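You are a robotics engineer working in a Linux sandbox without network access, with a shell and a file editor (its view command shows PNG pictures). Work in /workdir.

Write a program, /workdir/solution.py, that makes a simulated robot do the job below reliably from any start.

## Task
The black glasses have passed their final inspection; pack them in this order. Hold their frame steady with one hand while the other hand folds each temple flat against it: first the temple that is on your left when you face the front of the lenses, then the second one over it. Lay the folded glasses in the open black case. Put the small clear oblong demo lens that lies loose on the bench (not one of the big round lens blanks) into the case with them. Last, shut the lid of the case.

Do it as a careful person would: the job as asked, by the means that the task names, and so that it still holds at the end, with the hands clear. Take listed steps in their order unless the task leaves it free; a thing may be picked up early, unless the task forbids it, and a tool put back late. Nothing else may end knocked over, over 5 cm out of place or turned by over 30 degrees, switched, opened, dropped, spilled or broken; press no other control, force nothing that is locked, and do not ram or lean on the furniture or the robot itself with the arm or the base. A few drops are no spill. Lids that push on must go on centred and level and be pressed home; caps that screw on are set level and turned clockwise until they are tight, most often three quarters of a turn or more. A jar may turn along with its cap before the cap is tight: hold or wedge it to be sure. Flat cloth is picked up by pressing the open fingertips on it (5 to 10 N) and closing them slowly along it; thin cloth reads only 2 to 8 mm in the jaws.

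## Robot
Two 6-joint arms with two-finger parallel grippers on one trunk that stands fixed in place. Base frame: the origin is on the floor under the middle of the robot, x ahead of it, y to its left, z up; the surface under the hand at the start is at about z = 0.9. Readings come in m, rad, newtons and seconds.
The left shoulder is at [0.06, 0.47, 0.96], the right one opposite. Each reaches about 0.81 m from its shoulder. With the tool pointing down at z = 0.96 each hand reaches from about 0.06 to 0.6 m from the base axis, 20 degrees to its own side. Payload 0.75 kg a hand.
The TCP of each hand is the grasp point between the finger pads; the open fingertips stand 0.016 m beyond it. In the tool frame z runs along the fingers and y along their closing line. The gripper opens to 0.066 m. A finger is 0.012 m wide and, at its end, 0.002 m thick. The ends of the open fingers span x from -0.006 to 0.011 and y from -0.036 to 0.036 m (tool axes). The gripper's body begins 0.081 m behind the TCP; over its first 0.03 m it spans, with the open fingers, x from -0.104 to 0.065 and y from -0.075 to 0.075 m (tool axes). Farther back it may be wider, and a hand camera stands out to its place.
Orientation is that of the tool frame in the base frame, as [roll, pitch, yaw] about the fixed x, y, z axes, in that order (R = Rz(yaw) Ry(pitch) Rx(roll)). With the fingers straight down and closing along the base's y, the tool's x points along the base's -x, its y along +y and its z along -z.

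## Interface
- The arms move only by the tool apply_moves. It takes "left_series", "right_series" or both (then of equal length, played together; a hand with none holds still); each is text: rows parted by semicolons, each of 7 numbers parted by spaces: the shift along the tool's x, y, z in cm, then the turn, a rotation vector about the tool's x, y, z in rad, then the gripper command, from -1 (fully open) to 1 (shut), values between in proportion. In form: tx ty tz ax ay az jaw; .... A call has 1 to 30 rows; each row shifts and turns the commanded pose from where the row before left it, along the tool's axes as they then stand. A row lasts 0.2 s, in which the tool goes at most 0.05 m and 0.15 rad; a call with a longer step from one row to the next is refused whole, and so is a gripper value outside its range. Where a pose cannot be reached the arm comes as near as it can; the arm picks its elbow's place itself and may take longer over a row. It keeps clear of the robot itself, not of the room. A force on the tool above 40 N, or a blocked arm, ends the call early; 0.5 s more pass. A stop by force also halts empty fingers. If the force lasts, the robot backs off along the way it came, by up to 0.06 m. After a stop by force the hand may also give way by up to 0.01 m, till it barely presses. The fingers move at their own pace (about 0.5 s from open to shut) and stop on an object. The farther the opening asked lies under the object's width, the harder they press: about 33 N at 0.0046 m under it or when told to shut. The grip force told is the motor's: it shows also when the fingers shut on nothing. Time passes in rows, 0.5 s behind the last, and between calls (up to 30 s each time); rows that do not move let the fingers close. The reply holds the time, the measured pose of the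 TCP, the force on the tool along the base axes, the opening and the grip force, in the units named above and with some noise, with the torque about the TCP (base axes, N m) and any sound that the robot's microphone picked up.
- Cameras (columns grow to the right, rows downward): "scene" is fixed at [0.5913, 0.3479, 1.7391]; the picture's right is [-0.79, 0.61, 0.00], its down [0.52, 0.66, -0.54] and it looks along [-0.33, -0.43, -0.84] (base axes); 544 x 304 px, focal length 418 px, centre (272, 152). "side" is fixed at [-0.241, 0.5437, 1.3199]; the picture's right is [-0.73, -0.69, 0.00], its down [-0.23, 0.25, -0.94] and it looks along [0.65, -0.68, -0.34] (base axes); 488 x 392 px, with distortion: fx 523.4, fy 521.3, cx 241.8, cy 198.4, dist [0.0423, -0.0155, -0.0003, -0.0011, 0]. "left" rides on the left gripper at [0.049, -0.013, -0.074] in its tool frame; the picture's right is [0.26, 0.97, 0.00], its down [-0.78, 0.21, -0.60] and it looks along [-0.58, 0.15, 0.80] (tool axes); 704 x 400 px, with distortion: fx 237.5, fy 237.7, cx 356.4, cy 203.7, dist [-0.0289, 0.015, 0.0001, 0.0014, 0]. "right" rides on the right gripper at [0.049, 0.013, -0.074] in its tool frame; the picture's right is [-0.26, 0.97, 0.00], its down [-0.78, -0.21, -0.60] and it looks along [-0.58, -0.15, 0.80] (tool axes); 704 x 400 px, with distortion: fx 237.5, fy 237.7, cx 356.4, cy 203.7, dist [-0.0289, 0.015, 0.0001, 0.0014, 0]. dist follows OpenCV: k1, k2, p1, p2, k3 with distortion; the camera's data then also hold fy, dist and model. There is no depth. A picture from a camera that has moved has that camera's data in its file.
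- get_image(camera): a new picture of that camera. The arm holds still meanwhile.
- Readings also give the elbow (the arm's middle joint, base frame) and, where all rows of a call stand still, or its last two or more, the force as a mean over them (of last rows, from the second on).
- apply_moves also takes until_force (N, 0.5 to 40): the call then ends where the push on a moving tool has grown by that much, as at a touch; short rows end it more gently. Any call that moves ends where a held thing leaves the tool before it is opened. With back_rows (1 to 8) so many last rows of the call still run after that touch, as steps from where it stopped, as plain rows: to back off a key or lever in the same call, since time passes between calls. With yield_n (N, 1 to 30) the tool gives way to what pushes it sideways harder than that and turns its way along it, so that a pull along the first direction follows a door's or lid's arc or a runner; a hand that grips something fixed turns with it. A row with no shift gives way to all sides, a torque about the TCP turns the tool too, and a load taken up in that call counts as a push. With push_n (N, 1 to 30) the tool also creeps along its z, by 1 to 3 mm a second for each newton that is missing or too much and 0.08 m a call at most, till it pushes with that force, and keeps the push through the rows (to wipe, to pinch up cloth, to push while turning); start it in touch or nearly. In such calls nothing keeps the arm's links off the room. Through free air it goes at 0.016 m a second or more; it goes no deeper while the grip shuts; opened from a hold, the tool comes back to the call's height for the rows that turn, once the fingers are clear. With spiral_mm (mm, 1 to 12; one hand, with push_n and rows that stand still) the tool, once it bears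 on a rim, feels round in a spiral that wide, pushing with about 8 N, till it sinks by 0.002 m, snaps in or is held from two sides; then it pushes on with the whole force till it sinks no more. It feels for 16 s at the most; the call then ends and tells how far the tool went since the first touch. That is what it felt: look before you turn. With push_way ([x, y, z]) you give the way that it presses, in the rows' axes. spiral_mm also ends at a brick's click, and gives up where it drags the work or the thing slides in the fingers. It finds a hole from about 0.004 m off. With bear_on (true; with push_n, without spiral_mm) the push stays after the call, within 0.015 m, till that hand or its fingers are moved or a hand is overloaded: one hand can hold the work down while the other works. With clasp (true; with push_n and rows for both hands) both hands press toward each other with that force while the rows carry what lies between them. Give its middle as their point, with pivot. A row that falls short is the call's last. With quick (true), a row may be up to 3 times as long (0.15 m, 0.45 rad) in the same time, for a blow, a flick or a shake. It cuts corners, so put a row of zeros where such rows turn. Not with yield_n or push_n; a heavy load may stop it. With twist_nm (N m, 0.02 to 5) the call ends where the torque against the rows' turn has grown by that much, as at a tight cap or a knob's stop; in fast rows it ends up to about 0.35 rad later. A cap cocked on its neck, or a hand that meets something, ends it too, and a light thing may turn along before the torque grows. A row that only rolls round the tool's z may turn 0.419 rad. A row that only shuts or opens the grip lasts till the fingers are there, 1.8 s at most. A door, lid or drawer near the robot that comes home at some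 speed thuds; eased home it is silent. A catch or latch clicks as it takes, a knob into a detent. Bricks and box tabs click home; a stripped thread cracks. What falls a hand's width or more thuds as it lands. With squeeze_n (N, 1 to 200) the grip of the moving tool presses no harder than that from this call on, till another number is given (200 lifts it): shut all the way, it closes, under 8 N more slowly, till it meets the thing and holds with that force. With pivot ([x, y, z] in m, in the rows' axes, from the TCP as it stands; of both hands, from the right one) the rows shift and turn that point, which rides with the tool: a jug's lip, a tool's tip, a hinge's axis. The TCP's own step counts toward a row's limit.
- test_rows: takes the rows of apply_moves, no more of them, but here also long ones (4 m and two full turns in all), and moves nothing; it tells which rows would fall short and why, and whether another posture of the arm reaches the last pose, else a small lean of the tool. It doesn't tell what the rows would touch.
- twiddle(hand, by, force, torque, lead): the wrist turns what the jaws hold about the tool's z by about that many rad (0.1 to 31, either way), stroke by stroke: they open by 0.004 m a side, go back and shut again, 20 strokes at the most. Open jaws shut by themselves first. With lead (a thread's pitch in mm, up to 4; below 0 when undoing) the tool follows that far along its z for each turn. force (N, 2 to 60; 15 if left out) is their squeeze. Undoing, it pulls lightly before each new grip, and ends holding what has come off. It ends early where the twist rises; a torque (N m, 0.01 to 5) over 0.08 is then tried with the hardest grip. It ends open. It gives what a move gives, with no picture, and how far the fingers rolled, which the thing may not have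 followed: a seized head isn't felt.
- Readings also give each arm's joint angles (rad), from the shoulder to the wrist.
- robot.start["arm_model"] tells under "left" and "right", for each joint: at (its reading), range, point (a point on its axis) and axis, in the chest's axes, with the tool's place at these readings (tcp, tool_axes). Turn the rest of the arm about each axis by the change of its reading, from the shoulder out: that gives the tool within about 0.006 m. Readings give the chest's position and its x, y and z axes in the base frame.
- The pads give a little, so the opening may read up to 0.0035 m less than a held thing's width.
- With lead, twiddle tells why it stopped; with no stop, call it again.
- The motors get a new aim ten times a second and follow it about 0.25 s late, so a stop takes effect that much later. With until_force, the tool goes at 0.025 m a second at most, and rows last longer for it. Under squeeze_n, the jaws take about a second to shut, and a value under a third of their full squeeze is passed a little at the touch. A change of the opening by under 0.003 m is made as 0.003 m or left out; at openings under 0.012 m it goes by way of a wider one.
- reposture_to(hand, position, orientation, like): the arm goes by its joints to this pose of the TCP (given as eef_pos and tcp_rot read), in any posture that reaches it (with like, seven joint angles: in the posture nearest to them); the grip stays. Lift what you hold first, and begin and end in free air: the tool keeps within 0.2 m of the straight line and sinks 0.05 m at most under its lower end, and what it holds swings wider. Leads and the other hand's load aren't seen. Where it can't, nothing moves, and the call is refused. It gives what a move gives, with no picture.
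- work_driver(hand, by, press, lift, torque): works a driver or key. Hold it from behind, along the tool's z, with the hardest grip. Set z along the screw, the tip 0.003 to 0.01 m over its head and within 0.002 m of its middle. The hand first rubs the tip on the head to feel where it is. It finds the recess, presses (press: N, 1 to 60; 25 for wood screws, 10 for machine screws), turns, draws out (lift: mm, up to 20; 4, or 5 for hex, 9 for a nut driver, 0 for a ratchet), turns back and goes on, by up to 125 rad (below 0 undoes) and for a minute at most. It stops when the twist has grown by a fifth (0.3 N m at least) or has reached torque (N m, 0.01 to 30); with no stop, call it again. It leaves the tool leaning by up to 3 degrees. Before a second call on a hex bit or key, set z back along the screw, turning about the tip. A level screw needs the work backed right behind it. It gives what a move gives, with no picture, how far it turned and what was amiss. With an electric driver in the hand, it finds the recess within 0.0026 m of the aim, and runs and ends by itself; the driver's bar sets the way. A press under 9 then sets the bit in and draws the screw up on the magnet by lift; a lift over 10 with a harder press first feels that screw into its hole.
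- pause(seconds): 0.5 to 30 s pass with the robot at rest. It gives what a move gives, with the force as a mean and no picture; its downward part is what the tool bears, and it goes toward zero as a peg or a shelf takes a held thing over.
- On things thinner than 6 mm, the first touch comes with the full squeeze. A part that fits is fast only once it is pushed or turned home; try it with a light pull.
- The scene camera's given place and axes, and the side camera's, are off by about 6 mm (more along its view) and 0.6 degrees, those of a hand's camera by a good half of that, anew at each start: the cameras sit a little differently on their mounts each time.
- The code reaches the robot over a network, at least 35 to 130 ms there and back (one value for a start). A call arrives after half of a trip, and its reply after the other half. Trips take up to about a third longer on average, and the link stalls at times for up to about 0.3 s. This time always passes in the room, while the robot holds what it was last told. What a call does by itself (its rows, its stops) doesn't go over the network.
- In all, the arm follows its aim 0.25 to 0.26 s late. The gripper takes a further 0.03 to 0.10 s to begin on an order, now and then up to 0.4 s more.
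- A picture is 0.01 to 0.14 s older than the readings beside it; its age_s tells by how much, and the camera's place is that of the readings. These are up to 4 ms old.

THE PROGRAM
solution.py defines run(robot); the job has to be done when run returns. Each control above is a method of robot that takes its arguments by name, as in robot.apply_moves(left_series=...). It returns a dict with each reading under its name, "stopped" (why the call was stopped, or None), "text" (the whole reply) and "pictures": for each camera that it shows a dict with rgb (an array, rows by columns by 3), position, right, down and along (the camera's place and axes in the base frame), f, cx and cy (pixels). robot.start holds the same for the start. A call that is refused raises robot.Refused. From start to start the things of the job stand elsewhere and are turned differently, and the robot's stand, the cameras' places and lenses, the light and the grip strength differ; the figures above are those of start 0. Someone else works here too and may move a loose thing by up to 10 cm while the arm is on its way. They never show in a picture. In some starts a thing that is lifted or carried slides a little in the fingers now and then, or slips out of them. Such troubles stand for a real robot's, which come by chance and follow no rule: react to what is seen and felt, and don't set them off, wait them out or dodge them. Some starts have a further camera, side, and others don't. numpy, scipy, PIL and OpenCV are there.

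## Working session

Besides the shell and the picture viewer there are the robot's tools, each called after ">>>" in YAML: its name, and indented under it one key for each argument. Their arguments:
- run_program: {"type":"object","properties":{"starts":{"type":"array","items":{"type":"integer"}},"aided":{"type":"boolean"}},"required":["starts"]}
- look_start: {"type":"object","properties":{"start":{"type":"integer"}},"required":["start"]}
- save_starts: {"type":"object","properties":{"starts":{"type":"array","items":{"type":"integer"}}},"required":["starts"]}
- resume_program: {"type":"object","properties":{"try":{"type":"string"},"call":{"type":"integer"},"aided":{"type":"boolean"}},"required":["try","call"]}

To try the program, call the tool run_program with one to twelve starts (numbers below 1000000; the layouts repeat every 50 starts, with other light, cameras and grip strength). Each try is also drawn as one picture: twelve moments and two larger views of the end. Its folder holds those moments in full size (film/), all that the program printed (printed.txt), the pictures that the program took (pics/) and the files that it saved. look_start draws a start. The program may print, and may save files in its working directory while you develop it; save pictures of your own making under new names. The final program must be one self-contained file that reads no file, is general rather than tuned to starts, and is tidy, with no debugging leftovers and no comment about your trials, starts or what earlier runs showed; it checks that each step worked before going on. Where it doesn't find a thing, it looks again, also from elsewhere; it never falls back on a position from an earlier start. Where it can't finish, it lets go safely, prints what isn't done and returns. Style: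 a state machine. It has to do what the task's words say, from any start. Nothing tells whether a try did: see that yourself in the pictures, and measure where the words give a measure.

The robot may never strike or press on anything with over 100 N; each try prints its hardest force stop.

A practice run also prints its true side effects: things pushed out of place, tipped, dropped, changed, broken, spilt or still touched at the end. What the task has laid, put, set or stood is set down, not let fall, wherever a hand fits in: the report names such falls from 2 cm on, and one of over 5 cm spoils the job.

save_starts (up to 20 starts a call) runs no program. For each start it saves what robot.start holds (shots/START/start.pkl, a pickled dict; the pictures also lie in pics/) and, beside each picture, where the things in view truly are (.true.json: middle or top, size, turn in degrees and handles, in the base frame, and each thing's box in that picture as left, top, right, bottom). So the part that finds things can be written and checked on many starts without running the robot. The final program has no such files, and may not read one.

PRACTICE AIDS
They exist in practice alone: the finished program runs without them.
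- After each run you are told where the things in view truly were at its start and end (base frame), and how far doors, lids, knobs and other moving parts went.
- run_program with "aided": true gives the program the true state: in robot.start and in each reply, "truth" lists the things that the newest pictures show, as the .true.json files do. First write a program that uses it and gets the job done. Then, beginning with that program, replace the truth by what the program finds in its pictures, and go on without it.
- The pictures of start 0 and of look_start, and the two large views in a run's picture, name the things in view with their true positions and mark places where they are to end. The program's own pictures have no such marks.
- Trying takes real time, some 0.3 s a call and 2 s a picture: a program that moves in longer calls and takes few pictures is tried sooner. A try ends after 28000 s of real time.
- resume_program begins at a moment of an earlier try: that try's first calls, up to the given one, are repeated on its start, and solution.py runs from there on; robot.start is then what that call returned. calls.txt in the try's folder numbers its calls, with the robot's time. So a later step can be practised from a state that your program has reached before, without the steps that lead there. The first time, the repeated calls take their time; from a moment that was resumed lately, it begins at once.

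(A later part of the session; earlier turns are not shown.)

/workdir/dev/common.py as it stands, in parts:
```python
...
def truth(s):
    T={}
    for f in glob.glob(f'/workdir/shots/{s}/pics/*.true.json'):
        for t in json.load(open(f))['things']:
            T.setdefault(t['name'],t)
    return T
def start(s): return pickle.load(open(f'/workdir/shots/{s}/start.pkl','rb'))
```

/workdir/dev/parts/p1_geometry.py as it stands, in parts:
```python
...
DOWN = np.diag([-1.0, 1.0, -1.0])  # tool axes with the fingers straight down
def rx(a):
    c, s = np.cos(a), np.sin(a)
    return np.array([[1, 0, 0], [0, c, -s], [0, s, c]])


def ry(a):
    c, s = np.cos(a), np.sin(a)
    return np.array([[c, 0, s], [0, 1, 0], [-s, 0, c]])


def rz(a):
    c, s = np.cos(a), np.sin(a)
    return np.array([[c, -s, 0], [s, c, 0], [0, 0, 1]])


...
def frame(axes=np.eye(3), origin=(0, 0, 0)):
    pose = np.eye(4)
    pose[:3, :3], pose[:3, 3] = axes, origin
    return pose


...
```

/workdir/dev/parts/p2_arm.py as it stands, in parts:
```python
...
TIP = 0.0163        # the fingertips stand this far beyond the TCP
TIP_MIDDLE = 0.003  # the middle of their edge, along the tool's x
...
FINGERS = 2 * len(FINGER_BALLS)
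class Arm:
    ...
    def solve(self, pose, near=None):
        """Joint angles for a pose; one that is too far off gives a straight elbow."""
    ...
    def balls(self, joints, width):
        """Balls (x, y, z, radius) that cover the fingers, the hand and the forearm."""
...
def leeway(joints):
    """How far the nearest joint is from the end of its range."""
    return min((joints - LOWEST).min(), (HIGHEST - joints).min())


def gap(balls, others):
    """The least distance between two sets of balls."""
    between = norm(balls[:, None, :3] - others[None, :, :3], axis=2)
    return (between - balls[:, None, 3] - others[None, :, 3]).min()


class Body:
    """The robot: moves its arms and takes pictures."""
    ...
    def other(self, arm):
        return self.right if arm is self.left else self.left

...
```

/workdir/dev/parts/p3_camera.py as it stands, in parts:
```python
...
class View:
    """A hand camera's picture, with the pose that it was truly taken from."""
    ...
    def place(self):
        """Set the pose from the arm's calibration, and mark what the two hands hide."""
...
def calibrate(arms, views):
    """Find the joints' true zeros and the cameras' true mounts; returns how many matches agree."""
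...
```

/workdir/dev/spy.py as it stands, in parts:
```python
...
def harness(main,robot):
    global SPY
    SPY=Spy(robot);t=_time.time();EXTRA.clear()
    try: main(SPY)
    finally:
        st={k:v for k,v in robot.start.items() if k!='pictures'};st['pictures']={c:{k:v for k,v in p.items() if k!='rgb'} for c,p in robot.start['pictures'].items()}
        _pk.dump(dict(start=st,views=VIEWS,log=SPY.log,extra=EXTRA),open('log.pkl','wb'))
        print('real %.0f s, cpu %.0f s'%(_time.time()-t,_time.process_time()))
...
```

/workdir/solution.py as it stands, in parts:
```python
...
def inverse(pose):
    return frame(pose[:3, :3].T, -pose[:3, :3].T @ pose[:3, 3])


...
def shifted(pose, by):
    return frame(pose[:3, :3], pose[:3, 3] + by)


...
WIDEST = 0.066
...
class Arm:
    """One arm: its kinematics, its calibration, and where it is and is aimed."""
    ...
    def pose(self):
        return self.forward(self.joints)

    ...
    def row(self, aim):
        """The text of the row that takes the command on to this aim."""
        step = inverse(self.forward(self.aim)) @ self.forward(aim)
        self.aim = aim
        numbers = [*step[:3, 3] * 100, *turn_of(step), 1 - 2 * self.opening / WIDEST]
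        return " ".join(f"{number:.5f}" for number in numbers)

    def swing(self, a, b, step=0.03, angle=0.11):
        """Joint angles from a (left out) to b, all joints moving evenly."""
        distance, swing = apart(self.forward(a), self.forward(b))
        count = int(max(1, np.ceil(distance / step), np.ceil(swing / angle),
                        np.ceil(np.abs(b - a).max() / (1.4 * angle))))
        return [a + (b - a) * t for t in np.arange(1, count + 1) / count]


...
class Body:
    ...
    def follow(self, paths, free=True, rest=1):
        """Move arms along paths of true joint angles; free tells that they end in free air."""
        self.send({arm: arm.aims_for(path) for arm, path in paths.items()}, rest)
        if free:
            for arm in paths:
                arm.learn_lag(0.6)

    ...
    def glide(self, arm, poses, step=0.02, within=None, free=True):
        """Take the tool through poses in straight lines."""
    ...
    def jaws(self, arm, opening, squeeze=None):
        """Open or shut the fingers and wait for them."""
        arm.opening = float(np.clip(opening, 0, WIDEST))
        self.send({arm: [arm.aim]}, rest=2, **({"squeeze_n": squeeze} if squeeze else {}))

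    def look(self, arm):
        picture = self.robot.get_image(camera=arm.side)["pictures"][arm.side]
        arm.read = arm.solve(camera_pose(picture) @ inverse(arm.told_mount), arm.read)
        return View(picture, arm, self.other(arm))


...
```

```bash
cd /workdir; cat dev/parts/p2_arm.py
```

```text
# ---------------------------------------------------------------- the arms

UPPER_ARM, UPPER_BEND, FOREARM, HAND = np.hypot(0.3, 0.06), np.arctan2(0.06, 0.3), 0.3, 0.2
TIP = 0.0163        # the fingertips stand this far beyond the TCP
TIP_MIDDLE = 0.003  # the middle of their edge, along the tool's x
WIDEST = 0.066
# Joint ranges used here: inside the hard limits, and away from a straight elbow or wrist.
LOWEST = np.array([-2.9, -1.6, 0.48, -1.9, 0.33, -2.93])
HIGHEST = np.array([2.9, 1.15, 2.9, 1.9, 2.1, 2.93])
FINGER_BALLS = np.array([[0.002, 0.003, 0.009, 0.007], [0.001, 0.006, -0.002, 0.011],
                         [-0.001, 0.009, -0.017, 0.016], [-0.003, 0.012, -0.035, 0.022],
                         [-0.005, 0.015, -0.056, 0.030]])
BODY_BALLS = np.array(
    [[x, y, -0.091, 0.021] for x in (-0.019, 0.011) for y in np.linspace(-0.06, 0.06, 6)]
    + [[0.05, 0.013, -0.077, 0.014], [0.05, -0.013, -0.077, 0.014], [-0.045, 0, -0.108, 0.02],
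       [-0.076, 0.008, -0.103, 0.029], [-0.076, -0.008, -0.103, 0.029]]
    + [[-0.005, 0, z, 0.035] for z in (-0.125, -0.15, -0.175, -0.2)])
FINGERS = 2 * len(FINGER_BALLS)


class Arm:
    """One arm: its kinematics, its calibration, and where it is and is aimed."""

    def __init__(self, side, start):
        self.side = side
        model = start["arm_model"][side]
        self.shoulder = np.add(start["chest position"], model["point"][1])
        self.signs = np.array([-1.0, 1, 1, -1, 1, -1]) if side == "left" else np.ones(6)
        self.zero = np.zeros(6)  # what the true joint angles have over the read ones
        self.read = np.delete(start[side + "_joint angles"], 2)
        self.take_readings(start)
        self.aim = self.read.copy()
        self.bias = -self.sag(self.read)
        self.sense = np.zeros(6)  # the way that each joint last moved
        self.opening = WIDEST
        self.told_mount = inverse(self.forward(self.read)) @ camera_pose(start["pictures"][side])
        self.mount = self.told_mount

    def take_readings(self, reply):
        axes = Rotation.from_euler("xyz", reply[self.side + "_tcp_rot"]).as_matrix()
        self.read = self.solve(frame(axes, reply[self.side + "_eef_pos"]), self.read)
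        self.width = reply[self.side + "_gripper_width"]

    @property
    def joints(self):
        return self.read + self.zero

    @property
    def pose(self):
        return self.forward(self.joints)

    def chain(self, joints):
        """The elbow's place, the wrist's place and the tool's pose."""
        q = joints * self.signs
        waist = rz(q[0])
        elbow = self.shoulder + (waist @ ry(q[1] + UPPER_BEND))[:, 2] * UPPER_ARM
        axes = waist @ ry(q[1] + q[2])
        wrist = elbow + axes[:, 2] * FOREARM
        axes = axes @ rz(q[3]) @ ry(q[4]) @ rz(q[5])
        return elbow, wrist, frame(axes, wrist + axes[:, 2] * HAND)

    def forward(self, joints):
        return self.chain(joints)[2]

    def solve(self, pose, near=None):
        """Joint angles for a pose; one that is too far off gives a straight elbow."""
        x, y, z = pose[:3, 3] - pose[:3, 2] * HAND - self.shoulder
        out = np.hypot(x, y)
        span = np.hypot(out, z)
        cosine = (UPPER_ARM ** 2 + span ** 2 - FOREARM ** 2) / (2 * UPPER_ARM * span)
        waist = np.arctan2(y, x)
        upper = np.arctan2(out, z) - np.arccos(min(cosine, 1.0))
        fore = np.arctan2(out - UPPER_ARM * np.sin(upper), z - UPPER_ARM * np.cos(upper))
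        w = (rz(waist) @ ry(fore)).T @ pose[:3, :3]
        q = self.signs * [waist, upper - UPPER_BEND, fore - upper + UPPER_BEND,
                          np.arctan2(w[1, 2], w[0, 2]), np.arccos(np.clip(w[2, 2], -1, 1)),
                          np.arctan2(w[2, 1], -w[2, 0])]
        return q if near is None else near + wrap(q - near)

    def trace(self, poses, near=None):
        """Joint angles along a row of poses, or None if the arm cannot follow them."""
        path = []
        for pose in poses:
            near = self.solve(pose, near)
            if leeway(near) < 0:
                return None
            path.append(near)
        return path

    def balls(self, joints, width):
        """Balls (x, y, z, radius) that cover the fingers, the hand and the forearm."""
        elbow, wrist, pose = self.chain(joints)
        finger = FINGER_BALLS + [0, width / 2, 0, 0]
        hand = np.vstack([finger, finger * [1, -1, 1, 1], BODY_BALLS])
        hand[:, :3] = carry(pose, hand[:, :3])
        forearm = [[*(wrist + (elbow - wrist) * t), 0.035] for t in (0.12, 0.25, 0.4, 0.6)]
        return np.vstack([hand, forearm])

    def sag(self, joints):
        """How far the aim has to lead each joint to bear the arm's weight."""
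        return rad([0, 0.78 - 3.1 * self.stretch(joints), 0, 0, 0, 0])

    def friction(self, joints):
        """How far the aim has to lead each joint to keep it moving."""
        return rad([0.14, 0.42 + 1.57 * self.stretch(joints), 0.45, 0.26, 0.28, 0.32])

    @staticmethod
    def stretch(joints):
        return UPPER_ARM * np.sin(joints[1] + UPPER_BEND) + FOREARM * np.sin(joints[1] + joints[2])

    def aims_for(self, path):
        """Aims that make the soft joints follow a path of true joint angles."""
        aims, last = [], self.joints
        for joints in path:
            moved = np.abs(joints - last) > 0.0015
            self.sense = np.where(moved, np.sign(joints - last), self.sense)
            last = np.where(moved, joints, last)
            aims.append(joints - self.zero + self.bias + self.sag(joints)
                        + self.sense * self.friction(joints))
        return aims

    def learn_lag(self, weight):
        lag = self.aim - self.read - self.sag(self.joints) - self.sense * self.friction(self.joints)
        self.bias += weight * (lag - self.bias)

    def row(self, aim):
        """The text of the row that takes the command on to this aim."""
        step = inverse(self.forward(self.aim)) @ self.forward(aim)
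        self.aim = aim
        numbers = [*step[:3, 3] * 100, *turn_of(step), 1 - 2 * self.opening / WIDEST]
        return " ".join(f"{number:.5f}" for number in numbers)

    def swing(self, a, b, step=0.03, angle=0.11):
        """Joint angles from a (left out) to b, all joints moving evenly."""
        distance, swing = apart(self.forward(a), self.forward(b))
        count = int(max(1, np.ceil(distance / step), np.ceil(swing / angle),
                        np.ceil(np.abs(b - a).max() / (1.4 * angle))))
        return [a + (b - a) * t for t in np.arange(1, count + 1) / count]


def leeway(joints):
    """How far the nearest joint is from the end of its range."""
    return min((joints - LOWEST).min(), (HIGHEST - joints).min())


def gap(balls, others):
    """The least distance between two sets of balls."""
    between = norm(balls[:, None, :3] - others[None, :, :3], axis=2)
    return (between - balls[:, None, 3] - others[None, :, 3]).min()


class Body:
    """The robot: moves its arms and takes pictures."""

    def __init__(self, robot):
        self.robot = robot
        self.left, self.right = Arm("left", robot.start), Arm("right", robot.start)
        self.arms = (self.left, self.right)

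    def other(self, arm):
        return self.right if arm is self.left else self.left

    def send(self, aims, rest=0, **options):
        """Lead each arm's command through its list of aims, and then hold still for some rows."""
        steps = {arm: [] for arm in aims}
        for arm, targets in aims.items():
            for a, b in zip([arm.aim] + targets, targets):
                steps[arm] += arm.swing(a, b, 0.046, 0.14)
        count = max(len(row) for row in steps.values()) + rest
        for first in range(0, count, 30):
            numbers = range(first, min(count, first + 30))
            series = {arm.side + "_series": ";".join(arm.row(row[min(k, len(row) - 1)]) for k in numbers)
                      for arm, row in steps.items()}
            reply = self.robot.apply_moves(**series, **options)
            for arm in self.arms:
                arm.take_readings(reply)
            for arm in aims:
                if reply["stopped"] or np.abs(arm.aim - arm.read).max() > 0.12:
                    arm.aim, arm.bias, arm.sense = arm.read.copy(), -arm.sag(arm.joints), np.zeros(6)
                    raise Setback(f"the {arm.side} arm was held up: {reply['stopped']}")

    def follow(self, paths, free=True, rest=1):
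        """Move arms along paths of true joint angles; free tells that they end in free air."""
        self.send({arm: arm.aims_for(path) for arm, path in paths.items()}, rest)
        if free:
            for arm in paths:
                arm.learn_lag(0.6)

    def settle(self, arm, joints, within):
        """Work off what friction has left between the hand and where it should be."""
        goal = arm.forward(joints)
        before = None
        for _ in range(5):
            distance, angle = apart(arm.pose, goal)
            if distance + 0.02 * angle < within:
                break
            error = joints - arm.joints
            off = np.abs(error) * [0.5, 0.5, 0.35, 0.2, 0.2, 0.03] > 0.3 * within
            back = off & (np.sign(error) != arm.sense)
            stuck = np.zeros(6) if before is None else np.abs(arm.read - before) < 0.2 * np.abs(error)
            slack = np.sign(error) * arm.friction(joints) * np.where(back, 1.7, 0.15 * stuck)
            arm.sense = np.where(off, np.sign(error), arm.sense)
            before = arm.read
            self.send({arm: [arm.aim + off * (error + slack)]}, rest=1)
        arm.learn_lag(0.6)

    def glide(self, arm, poses, step=0.02, within=None, free=True):
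        """Take the tool through poses in straight lines."""
        way = []
        for a, b in zip([arm.pose] + poses, poses):
            way += straight(a, b, step, 5 * step)
        path = [arm.solve(pose) for pose in way]
        if min(leeway(joints) for joints in path) < -0.09:
            raise Setback(f"the {arm.side} arm cannot go that way")
        self.follow({arm: path}, free)
        if within:
            self.settle(arm, path[-1], within)

    def jaws(self, arm, opening, squeeze=None):
        """Open or shut the fingers and wait for them."""
        arm.opening = float(np.clip(opening, 0, WIDEST))
        self.send({arm: [arm.aim]}, rest=2, **({"squeeze_n": squeeze} if squeeze else {}))

    def look(self, arm):
        picture = self.robot.get_image(camera=arm.side)["pictures"][arm.side]
        arm.read = arm.solve(camera_pose(picture) @ inverse(arm.told_mount), arm.read)
        return View(picture, arm, self.other(arm))
```

```bash
cd /workdir; cat dev/parts/p3_camera.py; cat dev/spy.py; cat dev/probe4.py
```

```text
# ---------------------------------------------------------------- pictures

# Convex parts of a finger, as seen from the hand's camera: x, y beyond its inner tip, z.
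FINGER_PARTS = [
    np.array([[-0.003, 0, TIP], [0.008, 0, TIP], [0.008, 0.002, TIP], [-0.003, 0.002, TIP],
              [-0.028, 0.003, -0.04], [0.019, 0.003, -0.04], [0.019, 0.024, -0.04], [-0.028, 0.024, -0.04]]),
    np.array([[x, y, z] for y in (0.003, 0.027) for x, z in
              ((-0.028, -0.04), (0.018, -0.037), (0.026, -0.046), (0.027, -0.056), (0.018, -0.072),
               (-0.036, -0.072))])]


def camera_pose(picture):
    u, _, v = np.linalg.svd(np.column_stack([picture["right"], picture["down"], picture["along"]]))
    return frame(u @ v, picture["position"])


def sample(image, pixels):
    """Values of a float image at fractional pixels; NaN outside it."""
    flat = pixels.reshape(-1, 2).astype(np.float32)
    padded = np.pad(flat, ((0, -len(flat) % 256), (0, 0))).reshape(-1, 256, 2)
    values = cv2.remap(image, padded, None, cv2.INTER_LINEAR, borderValue=np.nan)
    return values.ravel()[:len(flat)].reshape(pixels.shape[:-1])


def fixed(pixels):
    """Pixels in the fixed-point form that OpenCV draws with shift=3."""
    return np.round(np.clip(pixels, -4000, 4000) * 8).astype(np.int32)


class View:
    """A hand camera's picture, with the pose that it was truly taken from."""

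    def __init__(self, picture, arm, other):
        self.rgb = np.ascontiguousarray(picture["rgb"][..., :3])
        self.focal = np.array([picture["f"], picture.get("fy", picture["f"])])
        self.centre = np.array([picture["cx"], picture["cy"]])
        self.bend = np.array(picture.get("dist", np.zeros(5)), float)
        self.arm, self.read, self.width = arm, arm.read, arm.width
        self.other = (other, other.read, other.width)
        self.place()

    def place(self):
        """Set the pose from the arm's calibration, and mark what the two hands hide."""
        self.tool = self.arm.forward(self.read + self.arm.zero)
        self.pose = self.tool @ self.arm.mount
        hidden = np.zeros(self.rgb.shape[:2], np.uint8)
        for part, side in itertools.product(FINGER_PARTS, (-1, 1)):
            corners = carry(self.tool, (part + [0, self.width / 2, 0]) * [1, side, 1])
            cv2.fillConvexPoly(hidden, cv2.convexHull(fixed(self.project(corners))), 1, shift=3)
        other, read, width = self.other
        for *centre, radius in other.balls(read + other.zero, width):
            if self.depth(centre) > radius:
                size = self.focal[0] * radius * norm(centre - self.pose[:3, 3]) / self.depth(centre) ** 2
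                cv2.circle(hidden, fixed(self.project(np.array(centre))).tolist(), int(8 * size), 1, -1, shift=3)
        self.hidden = cv2.dilate(hidden, np.ones((5, 5), np.uint8)) > 0
        self.layers = {}

    def depth(self, points):
        return (points - self.pose[:3, 3]) @ self.pose[:3, 2]

    def project(self, points, pose=None):
        pose = self.pose if pose is None else pose
        seen = (points - pose[:3, 3]) @ pose[:3, :3]
        flat = seen[..., :2] / np.maximum(seen[..., 2:], 1e-3)
        x, y = flat[..., 0], flat[..., 1]
        r = np.minimum(x * x + y * y, 3.5)
        k1, k2, p1, p2, k3 = self.bend
        gain = 1 + r * (k1 + r * (k2 + r * k3))
        tangential = np.clip([2 * p1 * x * y + p2 * (r + 2 * x * x), p1 * (r + 2 * y * y) + 2 * p2 * x * y], -0.1, 0.1)
        return np.stack([x * gain + tangential[0], y * gain + tangential[1]], -1) * self.focal + self.centre

    def rays(self, pixels):
        """Unit directions of pixels, in the camera's axes."""
        lens = np.array([[self.focal[0], 0, self.centre[0]], [0, self.focal[1], self.centre[1]], [0, 0, 1]])
        flat = cv2.undistortPoints(np.reshape(pixels, (-1, 1, 2)).astype(float), lens, self.bend)[:, 0]
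        return unit(np.column_stack([flat, np.ones(len(flat))]))

    def layer(self, cue):
        """The picture filtered by a cue, NaN where the hands hide it."""
        if cue not in self.layers:
            self.layers[cue] = np.where(self.hidden, np.nan, cue(self)).astype(np.float32)
        return self.layers[cue]

    def sees(self, points):
        return np.isfinite(sample(self.layer(green), self.project(points))) & (self.depth(points) > 0.02)


# ---------------------------------------------------------------- self-calibration

# Spread of the joints' zeros, the camera's place and the camera's turn, for one arm.
CALIBRATION_SPREAD = np.r_[rad([0.9, 0.4, 0.4, 2.5, 2.5, 2.5]), [0.004] * 3, rad([0.4] * 3)]


def features(view):
    grey = cv2.cvtColor(view.rgb, cv2.COLOR_RGB2GRAY)
    allowed = 1 - cv2.dilate(view.hidden.astype(np.uint8), np.ones((15, 15), np.uint8))
    sift = cv2.SIFT_create(contrastThreshold=0.012, enable_precise_upscale=True)
    points, looks = sift.detectAndCompute((255 * (grey / 255) ** 0.7).astype(np.uint8), allowed)
    if len(points) < 2:
        return np.zeros((0, 3)), np.zeros((0, 128))
    return view.rays([point.pt for point in points]), np.sqrt(looks / looks.sum(1, keepdims=True))


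def matches(views):
    """Rows of (view, view, ray, ray) for the features that two views share."""
    found = [features(view) for view in views]
    rows = [np.zeros((0, 8))]
    for (i, (rays_i, looks_i)), (j, (rays_j, looks_j)) in itertools.combinations(enumerate(found), 2):
        if len(rays_i) and len(rays_j):
            unlike = np.sqrt(np.maximum(0, 2 - 2 * looks_i @ looks_j.T))
            best, two = unlike.argmin(1), np.sort(unlike, 1)[:, :2]
            keep = (two[:, 0] < 0.8 * two[:, 1]) & (unlike.argmin(0)[best] == np.arange(len(best)))
            rows.append(np.column_stack([np.tile([i, j], (keep.sum(), 1)), rays_i[keep], rays_j[best[keep]]]))
    return np.vstack(rows)


def fingertips(views):
    """Pixels of the two open fingers' outermost corners: the fingers stay dark in all views."""
    view = views[0]
    lightest = np.max([v.rgb[..., 1] for v in views], 0).astype(np.float32)
    lightest = cv2.resize(lightest, None, fx=4, fy=4, interpolation=cv2.INTER_LINEAR)
    tips = []
    for side in (-1, 1):
        corner = np.array([0.008, side * (view.width / 2 + 0.0003), TIP])
        u, v = np.round(view.project(corner, view.arm.told_mount) * 4).astype(int)
        left, top = u - 240, max(v - 200, 0)
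        patch = lightest[top:v + 320, left:u + 240]
        dark = patch < (np.percentile(patch, 5) + np.percentile(patch, 80)) / 2
        _, labels, stats, _ = cv2.connectedComponentsWithStats(dark.astype(np.uint8))
        rows, columns = np.nonzero(labels == 1 + stats[1:, cv2.CC_STAT_AREA].argmax())
        k = np.argmin(rows + 0.7 * side * columns)
        tips.append((corner, (np.array([columns[k] + left, rows[k] + top]) + 0.5) / 4 - 0.5))
    return tips


def calibrate(arms, views):
    """Find the joints' true zeros and the cameras' true mounts; returns how many matches agree."""
    tips = {arm: [view for view in views if view.arm is arm and view.width > WIDEST - 0.003] for arm in arms}
    tips = {arm: (group[0], fingertips(group)) for arm, group in tips.items()}
    shared = matches(views)
    pairs = shared[:, :2].astype(int)

    def split(guess):
        return {arm: (part[:6], arm.told_mount @ frame(turn(part[9:]), part[6:9]))
                for arm, part in zip(arms, guess.reshape(2, 12))}

    def misfit(guess):
        parts = split(guess)
        poses = np.array([v.arm.forward(v.read + parts[v.arm][0]) @ parts[v.arm][1] for v in views])
        a = np.einsum("nij,nj->ni", poses[pairs[:, 0], :3, :3], shared[:, 2:5])
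        b = np.einsum("nij,nj->ni", poses[pairs[:, 1], :3, :3], shared[:, 5:8])
        base = poses[pairs[:, 1], :3, 3] - poses[pairs[:, 0], :3, 3]
        across_a, across_b = np.cross(base, a), np.cross(base, b)
        skew = (across_a * b).sum(1) / np.sqrt((across_a ** 2 + across_b ** 2).sum(1) + 1e-12)
        off = [view.project(corner, parts[arm][1]) - pixel
               for arm, (view, corners) in tips.items() for corner, pixel in corners]
        return np.concatenate([skew * views[0].focal[0], *off])

    guess, spread = np.zeros(24), np.tile(CALIBRATION_SPREAD, 2)
    for scale in (14, 10, 7, 5, 3.5, 2.5, 1.7, 1.2, 0.9, 0.7, 0.6, 0.6, 0.6):
        error = misfit(guess)
        slopes = np.array([(misfit(guess + 1e-5 * axis) - error) / 1e-5 for axis in np.eye(24)])
        weight = 1 / (1.5 * scale * (1 + (error / scale) ** 2)) ** 2
        weight[len(pairs):] = 1 / 0.6 ** 2
        guess -= np.linalg.solve((slopes * weight) @ slopes.T + np.diag(spread ** -2),
                                 (slopes * weight) @ error + guess / spread ** 2)
    for arm, (zero, mount) in split(guess).items():
        arm.zero, arm.mount = zero, mount
    for view in views:
        view.place()
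    return int((np.abs(misfit(guess)[:len(pairs)]) < 1).sum())


def green(view):
    return view.rgb[..., 1]


# ======== dev harness
import pickle as _pk, traceback as _tb, time as _time
np.set_printoptions(precision=4,suppress=True,linewidth=200)
class Spy:
    def __init__(s,robot):
        s._r=robot;s.start=robot.start;s.Refused=robot.Refused;s.n=0;s.truth={};s.log=[];s.t=0;s._see(robot.start)
    def _see(s,r):
        for t in r.get('truth',[]): s.truth[t['name']]=t
        s.t=r.get('time_s',s.t);s.last=r
    def __getattr__(s,name):
        f=getattr(s._r,name)
        def call(**k):
            r=f(**k);s.n+=1;s._see(r)
            s.log.append((s.n,name,k,{a:b for a,b in r.items() if a not in('pictures','truth')},{n:t for n,t in s.truth.items() if n in('glasses','left temple','right temple','demo lens','glasses case','black case lid')}))
            return r
        return call
SPY=None;VIEWS=[]
_vi=View.__init__
def _vinit(s,picture,arm,other):
    _vi(s,picture,arm,other)
    if SPY: s.n=SPY.n;VIEWS.append(dict(n=SPY.n,side=arm.side,read=arm.read,width=arm.width,oread=other.read,owidth=other.width,pic={k:v for k,v in picture.items() if k!='rgb'},truth=SPY.log[-1][4] if SPY.log else {}))
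View.__init__=_vinit
def harness(main,robot):
    global SPY
    SPY=Spy(robot);t=_time.time();EXTRA.clear()
    try: main(SPY)
    finally:
        st={k:v for k,v in robot.start.items() if k!='pictures'};st['pictures']={c:{k:v for k,v in p.items() if k!='rgb'} for c,p in robot.start['pictures'].items()}
        _pk.dump(dict(start=st,views=VIEWS,log=SPY.log,extra=EXTRA),open('log.pkl','wb'))
        print('real %.0f s, cpu %.0f s'%(_time.time()-t,_time.process_time()))
EXTRA={}
SURVEY = [(0.26, 0.09, 1.10, 40, -20, -20, WIDEST), (0.27, 0.07, 1.08, 70, 0, -40, 0.0),
          (0.25, 0.30, 1.07, 40, -10, -40, WIDEST), (0.36, 0.25, 1.14, 50, -20, -40, WIDEST),
          (0.25, 0.30, 1.07, 0, -20, -10, 0.0), (0.32, 0.20, 1.05, -30, 10, 10, WIDEST),
          (0.37, 0.12, 1.10, -50, -10, -10, WIDEST), (0.28, 0.25, 1.09, -110, -10, 30, 0.0)]
MIRROR=np.diag([1.,-1,1,1])
def main(robot):
    b=Body(robot);views=[]
    for x,y,z,yaw,pitch,roll,w in SURVEY:
        P=frame(rx(rad(roll))@ry(rad(pitch))@rz(rad(yaw))@DOWN,[x,y,z]);paths={}
        for arm,p in ((b.left,P),(b.right,MIRROR@P@MIRROR)):
            arm.opening=w;paths[arm]=arm.swing(arm.joints,arm.solve(p),.04,.13)
        b.follow(paths,rest=2)
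        print([((a.pose-a.forward(paths[a][-1]))[:3,3]*1e3).round(1) for a in b.arms])
        views+=[b.look(a) for a in b.arms]
    print(calibrate(b.arms,views))
    for a in b.arms: print(np.degrees(a.zero),(a.mount-a.told_mount)[:3,3]*1e3)
    if abs(robot.start['left_eef_pos'][0]-.2785)>1e-3: return
    a=b.left
    for p in ([.35,.1,1.05],[.35,.1,1.02],[.352,.101,1.02],[.352,.101,1.023],[.36,.0,1.02],[.36,0,1.0]):
        n=robot.n;P=frame(DOWN,p);b.glide(a,[P]);e=(a.pose-P)[:3,3]*1e3;b.settle(a,a.solve(P),.0007);print('glide',e,'settled',(a.pose-P)[:3,3]*1e3,robot.n-n)
    def rows(arm,P):
        aim=arm.aim;out=';'.join(arm.row(arm.solve(p)) for p in P);arm.aim=aim;return out
    t=robot.test_rows(left_series=rows(a,[frame(DOWN,[.36,0,1.0])])+';0 -0.3 0 0 0 0 1'*25);print(t['text'][:300])
    for ly,lt in [(0,30),(0,0),(-90,30),(-150,30)]:
      for arm,P in ((b.right,frame(rx(rad(45))@DOWN,[.33,-.16,1.0])),(b.left,frame(rx(-rad(lt))@rz(rad(ly))@DOWN,[.33,.02,1.03]))):
        arm.opening=0;b.follow({arm:arm.swing(arm.joints,arm.solve(P))})
      for rt,yw in [(45,90),(45,0),(45,-90),(35,0),(55,-90)]:
        A=frame(rx(rad(rt))@rz(rad(yw))@DOWN,[.33,-.10,1.005]);P=[shifted(A,[0,.005*i,0]) for i in range(29)]
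        t=robot.test_rows(right_series=rows(b.right,P))
        G=[gap(b.right.balls(b.right.solve(p),0),b.left.balls(b.left.read,0)) for p in P]
        print(ly,lt,rt,yw,t['text'][:200],(np.array(G[::2])*1e3).round().astype(int))
def run(robot): harness(main,robot)
```

View /workdir/start0/pics/000_scene.png

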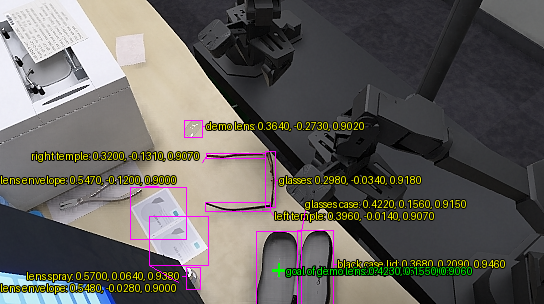

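```bash
cd /workdir; cat dev/common.py dev/sheet.py dev/vol.py; ls shots/0 runs/006_start8 runs/006_start8/*/ | head -80; cat shots/0/*/000_scene.true.json 2>/dev/null | head -c 100; python3 -c "
import sys;sys.path.insert(0,'dev')
from common import *
t=truth(0)
for k in t: print(k,t[k])
"
```

```text
import json, pickle, glob, numpy as np
def truth(s):
    T={}
    for f in glob.glob(f'/workdir/shots/{s}/pics/*.true.json'):
        for t in json.load(open(f))['things']:
            T.setdefault(t['name'],t)
    return T
def start(s): return pickle.load(open(f'/workdir/shots/{s}/start.pkl','rb'))
import cv2,numpy as np
def sheet(ims,cols,name='/workdir/dev/m.png',scale=1.0,labels=None,rgb=True):
    out=[]
    for k,i in enumerate(ims):
        i=np.ascontiguousarray(i[:,:,::-1] if rgb else i)
        if scale!=1: i=cv2.resize(i,None,fx=scale,fy=scale,interpolation=cv2.INTER_AREA if scale<1 else cv2.INTER_CUBIC)
        if labels is not None: cv2.putText(i,str(labels[k]),(3,14),0,.5,(0,255,255),1)
        out.append(i)
    H=max(i.shape[0] for i in out);W=max(i.shape[1] for i in out)
    out=[np.pad(i,((0,H-i.shape[0]),(0,W-i.shape[1]),(0,0))) for i in out]
    while len(out)%cols: out.append(np.zeros_like(out[0]))
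    cv2.imwrite(name,np.vstack([np.hstack(out[i:i+cols]) for i in range(0,len(out),cols)]))
from cal import *
from sheet import sheet
def proj(M,P):
    c=(P-M[:3,3])@M[:3,:3];z=np.maximum(c[...,2],1e-3);x=c[...,0]/z;y=c[...,1]/z;r=np.minimum(x*x+y*y,4);k=1+DI[0]*r+DI[1]*r*r
    return np.stack([(x*k+2*DI[2]*x*y+DI[3]*(r+2*x*x))*K[0,0]+K[0,2],(y*k+DI[2]*(r+2*y*y)+2*DI[3]*x*y)*K[1,1]+K[1,2]],-1)
def samp(img,uv,border=np.nan):
    s=uv.shape[:-1];u=uv.reshape(-1,2).astype(np.float32);n=len(u);pad=(-n)%4096;u=np.pad(u,((0,pad),(0,0))).reshape(-1,4096,2)
    o=cv2.remap(img,u,None,cv2.INTER_LINEAR,borderMode=cv2.BORDER_CONSTANT,borderValue=(border,)*4)
    return o.reshape((-1,)+img.shape[2:])[:n].reshape(s+img.shape[2:])
def objT(t): return T(Rz(rad(t['yaw'])),t['centre'])
if __name__=='__main__':
  out=[]
  for s in (0,8):
    V,x=pickle.load(open(f'V{s}.pkl','rb'))
    from common import truth
    G=objT(truth(s)['glasses'])
    xs=np.arange(-.085,.085,.0007);ys=np.arange(-.02,.16,.0007);zs=np.arange(-.025,.028,.0007)
    P=np.stack(np.meshgrid(xs,ys,zs,indexing='ij'),-1).astype(np.float32)@G[:3,:3].T.astype(np.float32)+G[:3,3].astype(np.float32)
    S=np.zeros(P.shape[:3],np.float32);N=S.copy()
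    for v in V[:22]+V[28:40]:
        g=v['rgb'][...,1].astype(np.float32);d=1-np.clip((g-70)/50,0,1);d[v['mask']>0]=np.nan
        a=samp(d,proj(v['M'].astype(np.float32),P));ok=np.isfinite(a);S+=np.where(ok,a,0);N+=ok
    D=S/(N+1);np.save(f'gl{s}.npy',D)
    f=lambda a:cv2.cvtColor((np.clip((a-.3)/.65,0,1)*255).astype(np.uint8),cv2.COLOR_GRAY2RGB)
    top=f(D.max(2).T);front=f(D[:,:55].max(1).T[::-1]);side=f(D[:60].max(0).T[::-1]);side2=f(D[-60:].max(0).T[::-1])
    out.append(np.vstack([np.pad(i,((0,2),(0,260-i.shape[1]),(0,0))) for i in (top,front,side,side2)]))
  sheet(out,2,scale=2.2)
runs/006_start8:
calls.txt
film
film.png
log.pkl
pics
printed.txt
solution.py

runs/006_start8/film/:
00_0s.png
01_6s.png
02_6s.png
03_13s.png
04_18s.png
05_28s.png
06_28s.png
07_34s.png
08_39s.png
09_45s.png
10_45s.png
11_46s.png

runs/006_start8/pics/:
000_left.json
000_left.png
000_right.json
000_right.png
000_scene.json
000_scene.png
000_side.json
000_side.png
002_left.json
002_left.png
003_right.json
003_right.png
006_left.json
006_left.png
007_right.json
007_right.png
009_left.json
009_left.png
010_right.json
010_right.png
012_left.json
012_left.png
013_right.json
013_right.png
016_left.json
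016_left.png
017_right.json
017_right.png
019_left.json
019_left.png
020_right.json
020_right.png
022_left.json
022_left.png
023_right.json
023_right.png
026_left.json
026_left.png
027_right.json
027_right.png

shots/0:
pics
start.pkl
{"time_s": 0.0, "things": [{"name": "glasses", "centre": [0.298, -0.034, 0.918], "size": [0.142, 0.0glasses {'name': 'glasses', 'centre': [0.298, -0.034, 0.918], 'size': [0.142, 0.016, 0.037], 'yaw': -123.0, 'tilt': 0, 'foot_top_z': [0.9, 0.937], 'box': [202, 249, 284, 276]}
left temple {'name': 'left temple', 'centre': [0.396, -0.014, 0.907], 'handles': [[0.404, -0.018, 0.904]], 'moves': 'turns', 'axis': [0.0, 0.0, -1.0], 'pivot': [0.339, 0.019, 0.905], 'now': 0.0, 'shut_open': [0.0, 89.0], 'box': [193, 228, 204, 273]}
right temple {'name': 'right temple', 'centre': [0.32, -0.131, 0.907], 'handles': [[0.327, -0.137, 0.904]], 'moves': 'turns', 'axis': [0.0, 0.0, 1.0], 'pivot': [0.267, -0.094, 0.905], 'now': 0.0, 'shut_open': [0.0, 89.0], 'box': [256, 221, 282, 261]}
black glasses case {'name': 'black glasses case', 'top': [0.423, 0.155, 0.903], 'size': [0.152, 0.058], 'yaw': 46.0}
demo lens {'name': 'demo lens', 'centre': [0.364, -0.273, 0.902], 'size': [0.052, 0.032, 0.005], 'yaw': -154.0, 'tilt': 0, 'foot_top_z': [0.9, 0.905], 'box': [286, 218, 312, 226]}
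glasses case {'name': 'glasses case', 'centre': [0.422, 0.156, 0.915], 'size': [0.172, 0.073, 0.03], 'yaw': 46.0, 'tilt': 0, 'foot_top_z': [0.9, 0.93], 'box': [49, 259, 160, 296]}
black case lid {'name': 'black case lid', 'centre': [0.368, 0.209, 0.946], 'handles': [[0.355, 0.222, 0.974]], 'moves': 'turns', 'axis': [-0.7, -0.71, 0.0], 'pivot': [0.395, 0.183, 0.93], 'now': 138.0, 'shut_open': [0.0, 138.0], 'box': [29, 270, 154, 293]}
spray button {'name': 'spray button', 'centre': [0.57, 0.064, 0.982], 'moves': 'slides', 'axis': [0.0, 0.0, -1.0], 'now': -0.0, 'shut_open': [0.0, 0.005], 'box': [96, 198, 105, 207]}
lens spray {'name': 'lens spray', 'centre': [0.57, 0.064, 0.938], 'size': [0.035, 0.035, 0.075], 'yaw': -90.0, 'tilt': 0, 'foot_top_z': [0.9, 0.975], 'box': [93, 204, 114, 245]}
lens envelope {'name': 'lens envelope', 'centre': [0.547, -0.12, 0.9], 'size': [0.091, 0.092, 0.0], 'yaw': -92.0, 'tilt': 0, 'foot_top_z': [0.9, 0.9], 'box': [156, 208, 217, 232]}
lid {'name': 'lid', 'centre': [0.656, 0.0, 1.037], 'size': [0.038, 0.038, 0.012], 'yaw': -82.0, 'tilt': 0, 'foot_top_z': [1.031, 1.043], 'box': [92, 153, 112, 164]}
precision screwdriver {'name': 'precision screwdriver', 'centre': [0.609, 0.022, 0.904], 'size': [0.01, 0.01, 0.104], 'yaw': -29.0, 'tilt': 89, 'foot_top_z': [0.897, 0.912], 'box': [88, 225, 138, 232]}
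rinse bottle {'name': 'rinse bottle', 'centre': [0.656, 0.0, 0.97], 'size': [0.08, 0.08, 0.14], 'yaw': -82.0, 'tilt': 0, 'foot_top_z': [0.9, 1.04], 'box': [83, 161, 127, 228]}
```

```bash
cd /workdir/dev; cat > lib.py <<'EOF'
import glob,pickle,os,sys
_src=''.join(open(f).read() for f in sorted(glob.glob('/workdir/dev/parts/p*.py')))
exec(compile(_src,'parts','exec'),globals())
from common import truth,start
from sheet import sheet
np.set_printoptions(precision=4,suppress=True,linewidth=200)
deg=np.degrees
def objT(t): return frame(rz(rad(t['yaw'])),t['centre'])
class Fake:
    def __init__(s,st): s.start=st
def load(run,cal=True):
    L=pickle.load(open(f'/workdir/runs/{run}/log.pkl','rb'));b=Body(Fake(L['start']));V=[]
    for v in L['views']:
        a=b.left if v['side']=='left' else b.right;o=b.other(a)
        a.read,a.width,o.read,o.width=v['read'],v['width'],v['oread'],v['owidth']
        im=cv2.imread('/workdir/runs/%s/pics/%03d_%s.png'%(run,v['n'],v['side']))[...,::-1]
        w=View(dict(v['pic'],rgb=im),a,o);w.n=v['n'];w.truth=v['truth'];V.append(w)
    if cal:
        calibrate(b.arms,V[:16])
        for v in V:v.place()
    return L,b,V
EOF
cat > station.py <<'EOF'
from lib import *
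b=Body(Fake(start(0)));L,R=b.left,b.right
def pinch(side,flip,lean=0):
    ax=rz(side*rad(7))@ry(lean)@rz(0 if flip>0 else np.pi)@DOWN
    return frame(ax,np.array([side*.035,-.0046,0.002])-ax@[TIP_MIDDLE,0,TIP])
def pusher(s,ang,alpha,gam,rho,r=.085):
    # s=-1 left temple, ang fold angle
    piv=np.array([s*.067,.0055,-.013]);p=piv+rz(s*ang)@np.array([s*.008,r,0])
    ax=rz(-s*gam)@rx(-alpha)@rz(rho)@DOWN
    return frame(ax,p-ax@[TIP_MIDDLE,0,TIP])
if __name__=='__main__':
  res=[]
  for side,flip,tau,psi in itertools.product((-1,1),(-1,1),(0,15,25,35,45),(150,165,180,195,210,225,240)):
    G=frame(rz(rad(psi))@rx(rad(tau)),[.34,.0,.95]);H=G@pinch(side,flip);q=L.solve(H)
    if leeway(q)<.1: continue
    hb=L.balls(q,.004);out=[]
    for s in(-1,1):
        best=(-1,)
        for alpha,gam,rho in itertools.product((45,55,65,75,85),(15,30,45),(-90,0,90,180)):
            g=1;lo=1;lw=1;near=None
            for ang in(-8,30,60,89):
                near=R.solve(G@pusher(s,rad(ang),rad(alpha),rad(gam),rad(rho)),near);B=R.balls(near,0)
                g=min(g,gap(B[FINGERS:],hb),gap(B,hb[FINGERS:]));lo=min(lo,(B[:,2]-B[:,3]).min()-.9);lw=min(lw,leeway(near))
            sc=min(g,lo+.01) if lw>.05 else -1
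            best=max(best,(round(sc,3),round(g,3),round(lo,3),round(lw,2),alpha,gam,rho))
        out.append(best)
    res.append((min(o[0] for o in out),side,flip,tau,psi,round(leeway(q),2),out))
  res.sort(reverse=True)
  for tau in (0,15,25,35,45):
    for r in [r for r in res if r[3]==tau][:5]: print(str(r).replace('np.float64',''))
EOF
time python3 station.py
```

```text
((0.001), -1, -1, 0, 195, (0.14), [((0.003), (0.003), (0.002), (0.3), 75, 15, -90), ((0.001), (0.001), (0.007), (0.15), 65, 15, 180)])
((-0.001), -1, 1, 0, 195, (0.18), [((0.005), (0.005), (0.002), (0.3), 75, 15, -90), ((-0.001), (-0.001), (0.012), (0.35), 55, 15, 90)])
((-0.002), 1, 1, 0, 195, (0.38), [((0.01), (0.01), (0.002), (0.3), 75, 15, -90), ((-0.002), (-0.002), (0.012), (0.35), 55, 15, 90)])
((-0.003), 1, 1, 0, 150, (0.45), [((0.013), (0.013), (0.007), (0.44), 65, 45, 180), ((-0.003), (0.007), (-0.013), (0.09), 65, 30, 90)])
((-0.003), 1, -1, 0, 195, (0.37), [((0.008), (0.008), (0.002), (0.3), 75, 15, -90), ((-0.003), (0.011), (-0.013), (0.13), 65, 15, 90)])
((0.023), 1, 1, 15, 195, (0.71), [((0.023), (0.032), (0.013), (0.35), 85, 15, -90), ((0.023), (0.025), (0.013), (0.07), 85, 15, -90)])
((0.023), 1, -1, 15, 195, (0.71), [((0.023), (0.03), (0.013), (0.35), 85, 15, -90), ((0.023), (0.025), (0.013), (0.07), 85, 15, -90)])
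((0.023), -1, 1, 15, 195, (0.63), [((0.023), (0.025), (0.013), (0.35), 85, 15, -90), ((0.023), (0.03), (0.013), (0.07), 85, 15, -90)])
((0.023), -1, -1, 15, 195, (0.62), [((0.023), (0.025), (0.013), (0.35), 85, 15, -90), ((0.023), (0.032), (0.013), (0.07), 85, 15, -90)])
((0.017), -1, 1, 15, 165, (0.3), [((0.017), (0.017), (0.02), (0.11), 75, 15, 0), ((0.022), (0.023), (0.012), (0.16), 75, 45, 180)])
((0.032), 1, 1, 25, 195, (0.56), [((0.032), (0.032), (0.034), (0.38), 85, 15, -90), ((0.033), (0.036), (0.023), (0.35), 85, 15, 180)])
((0.031), 1, -1, 25, 195, (0.56), [((0.031), (0.041), (0.021), (0.37), 85, 15, 180), ((0.033), (0.037), (0.023), (0.35), 85, 15, 180)])
((0.031), -1, 1, 25, 195, (0.62), [((0.031), (0.032), (0.021), (0.37), 85, 15, 180), ((0.033), (0.04), (0.023), (0.35), 85, 15, 180)])
((0.031), -1, 1, 25, 165, (0.17), [((0.031), (0.032), (0.021), (0.37), 85, 15, 180), ((0.031), (0.035), (0.021), (0.14), 85, 45, -90)])
((0.031), -1, -1, 25, 195, (0.63), [((0.031), (0.034), (0.021), (0.37), 85, 15, 180), ((0.033), (0.042), (0.023), (0.35), 85, 15, 180)])
((0.041), 1, 1, 35, 195, (0.29), [((0.042), (0.042), (0.043), (0.3), 85, 15, 180), ((0.041), (0.045), (0.031), (0.28), 85, 15, 90)])
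((0.041), 1, -1, 35, 195, (0.3), [((0.041), (0.049), (0.031), (0.35), 85, 15, 90), ((0.041), (0.046), (0.031), (0.28), 85, 15, 90)])
((0.041), -1, 1, 35, 195, (0.37), [((0.041), (0.046), (0.031), (0.35), 85, 15, 90), ((0.041), (0.049), (0.031), (0.28), 85, 15, 90)])
((0.041), -1, -1, 35, 195, (0.38), [((0.041), (0.045), (0.031), (0.35), 85, 15, 90), ((0.042), (0.042), (0.043), (0.29), 85, 15, 180)])
((0.041), -1, -1, 35, 180, (0.56), [((0.041), (0.045), (0.031), (0.65), 85, 15, 90), ((0.044), (0.044), (0.036), (0.13), 85, 45, -90)])
((0.046), 1, -1, 45, 180, (0.29), [((0.049), (0.049), (0.049), (0.64), 85, 15, 90), ((0.046), (0.046), (0.049), (0.11), 85, 15, 90)])
((0.046), 1, -1, 45, 150, (0.72), [((0.049), (0.049), (0.049), (0.23), 85, 15, 90), ((0.046), (0.046), (0.049), (0.21), 85, 15, 90)])
((0.046), -1, 1, 45, 195, (0.17), [((0.046), (0.046), (0.049), (0.05), 85, 15, 90), ((0.049), (0.049), (0.049), (0.31), 85, 15, 90)])
((0.045), 1, 1, 45, 180, (0.22), [((0.053), (0.053), (0.048), (0.3), 85, 30, 90), ((0.045), (0.045), (0.049), (0.11), 85, 15, 90)])
((0.045), -1, -1, 45, 195, (0.18), [((0.045), (0.045), (0.049), (0.05), 85, 15, 90), ((0.05), (0.05), (0.049), (0.31), 85, 15, 90)])
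real	0m9.779s
user	0m9.597s
sys	0m0.120s
```

```bash
cd /workdir/dev; cat > probe_common.py <<'EOF'
SURVEY = [(0.26, 0.09, 1.10, 40, -20, -20, WIDEST), (0.27, 0.07, 1.08, 70, 0, -40, 0.0),
          (0.25, 0.30, 1.07, 40, -10, -40, WIDEST), (0.36, 0.25, 1.14, 50, -20, -40, WIDEST),
          (0.25, 0.30, 1.07, 0, -20, -10, 0.0), (0.32, 0.20, 1.05, -30, 10, 10, WIDEST),
          (0.37, 0.12, 1.10, -50, -10, -10, WIDEST), (0.28, 0.25, 1.09, -110, -10, 30, 0.0)]
MIRROR=np.diag([1.,-1,1,1])
def survey(b):
    views=[]
    for x,y,z,yaw,pitch,roll,w in SURVEY:
        P=frame(rx(rad(roll))@ry(rad(pitch))@rz(rad(yaw))@DOWN,[x,y,z]);paths={}
        for arm,p in ((b.left,P),(b.right,MIRROR@P@MIRROR)):
            arm.opening=w;paths[arm]=arm.swing(arm.joints,arm.solve(p),.04,.13)
        b.follow(paths,rest=2)
        views+=[b.look(a) for a in b.arms]
    print(calibrate(b.arms,views))
    for a in b.arms: print(np.degrees(a.zero),(a.mount-a.told_mount)[:3,3]*1e3)
def objT(t): return frame(rz(rad(t['yaw'])),t['centre'])
def pinch(side,flip,lean=0,depth=.002):
    ax=rz(side*rad(7))@ry(lean)@rz(0 if flip>0 else np.pi)@DOWN
    return frame(ax,np.array([side*.035,-.0046,depth])-ax@[TIP_MIDDLE,0,TIP])
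def pusher(s,ang,alpha,gam,rho,r=.085):
    piv=np.array([s*.067,.0055,-.013]);p=piv+rz(s*ang)@np.array([s*.008,r,0])
    ax=rz(-s*gam)@rx(-alpha)@rz(rho)@DOWN
    return frame(ax,p-ax@[TIP_MIDDLE,0,TIP])
def go(b,arm,P): b.follow({arm:arm.swing(arm.joints,arm.solve(P),.04,.13)})
def report(robot,tag,cam='side'):
    robot.get_image(camera=cam);T=robot.truth;r=[l for l in robot.log if l[1]=='apply_moves'][-1][3]
    print(tag,'call',robot.n,'G',T['glasses']['centre'],T['glasses']['yaw'],T['glasses']['tilt'],'temples',T['left temple']['now'],T['right temple']['now'],'lid',T['black case lid']['now'],'case',T['glasses case']['centre'],T['glasses case']['tilt'],'lens',T['demo lens']['centre'],T['demo lens']['tilt'],'w',r['left_gripper_width'],r['right_gripper_width'],r['left_grasp_force'])
def save_state(b,robot,**k):
    _pk.dump(dict(arms=[dict(a.__dict__) for a in b.arms],truth=robot.truth,k=k),open('state_%d.pkl'%robot.n,'wb'))
def load_state(robot,run,n):
    S=_pk.load(open('/workdir/runs/%s/state_%d.pkl'%(run,n),'rb'));b=Body.__new__(Body);b.robot=robot
    b.left,b.right=Arm.__new__(Arm),Arm.__new__(Arm);b.arms=(b.left,b.right)
    for a,d in zip(b.arms,S['arms']): a.__dict__.update(d)
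    robot.truth.update(S['truth']);robot.n=n
    return b,S['k']
def rows_test(robot,arm,poses):
    aim=arm.aim;out=';'.join(arm.row(q) for q in [arm.solve(p)-arm.zero for p in poses]);arm.aim=aim
    return robot.test_rows(**{arm.side+'_series':out})['text']
EOF
cat > probe5.py <<'EOF'
def main(robot):
    b=Body(robot);L,R=b.arms;survey(b);save_state(b,robot)
    G=objT(robot.truth['glasses']);S=frame(rz(rad(180))@rx(rad(35)),[.34,0,.95])
    best=max((min(leeway(L.solve(G@pinch(s,f))),leeway(L.solve(S@pinch(s,f)))),s,f) for s in(-1,1) for f in(-1,1));print(best)
    H=pinch(*best[1:]);P=G@H
    L.opening=.04
    go(b,L,shifted(P,[0,0,.09]));b.look(L);b.glide(L,[shifted(P,[0,0,.04])],within=.002);b.look(L)
    b.glide(L,[P],step=.01,within=.002);b.look(L);report(robot,'at pinch')
    b.jaws(L,0);b.look(L);report(robot,'pinched');save_state(b,robot,H=H)
    b.glide(L,[shifted(P,[0,0,.04])],step=.01);b.look(L);report(robot,'lifted')
    b.glide(L,[S@H],within=.002);b.look(L);report(robot,'station');S=L.pose@inverse(H);save_state(b,robot,H=H)
    for s in(-1,1):
        f=lambda ang:S@pusher(s,rad(ang),rad(85),rad(25),rad(90))
        back=lambda p,d:shifted(p,-d*p[:3,2])
        R.opening=0
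        go(b,R,back(f(-15),.09));b.look(R)
        print(rows_test(robot,R,[f(a) for a in range(-15,95,5)])[:400])
        b.glide(R,[f(-15)],within=.002);b.look(R);report(robot,'pre %d'%s)
        for a0,a1 in((-15,30),(30,60),(60,75),(75,85),(85,92)):
            b.glide(R,[f(a) for a in np.linspace(a0,a1,int((a1-a0)/6)+2)[1:]],free=False);b.look(R);report(robot,'swept %d %d'%(s,a1))
        b.look(L)
        b.glide(R,[back(f(89),.06)]);b.look(R);report(robot,'after %d'%s,'scene')
        b.glide(R,[back(f(89),.16)]);b.look(R)
    save_state(b,robot,H=H)
def run(robot): harness(main,robot)
EOF
cat > mk.sh <<'EOF'
#!/bin/bash
cd /workdir/dev; cat parts/p1* parts/p2* parts/p3* spy.py probe_common.py $1 > ../solution.py; python3 -m py_compile ../solution.py
EOF
chmod +x mk.sh; ./mk.sh probe5.py
```

```text
(no output)
```

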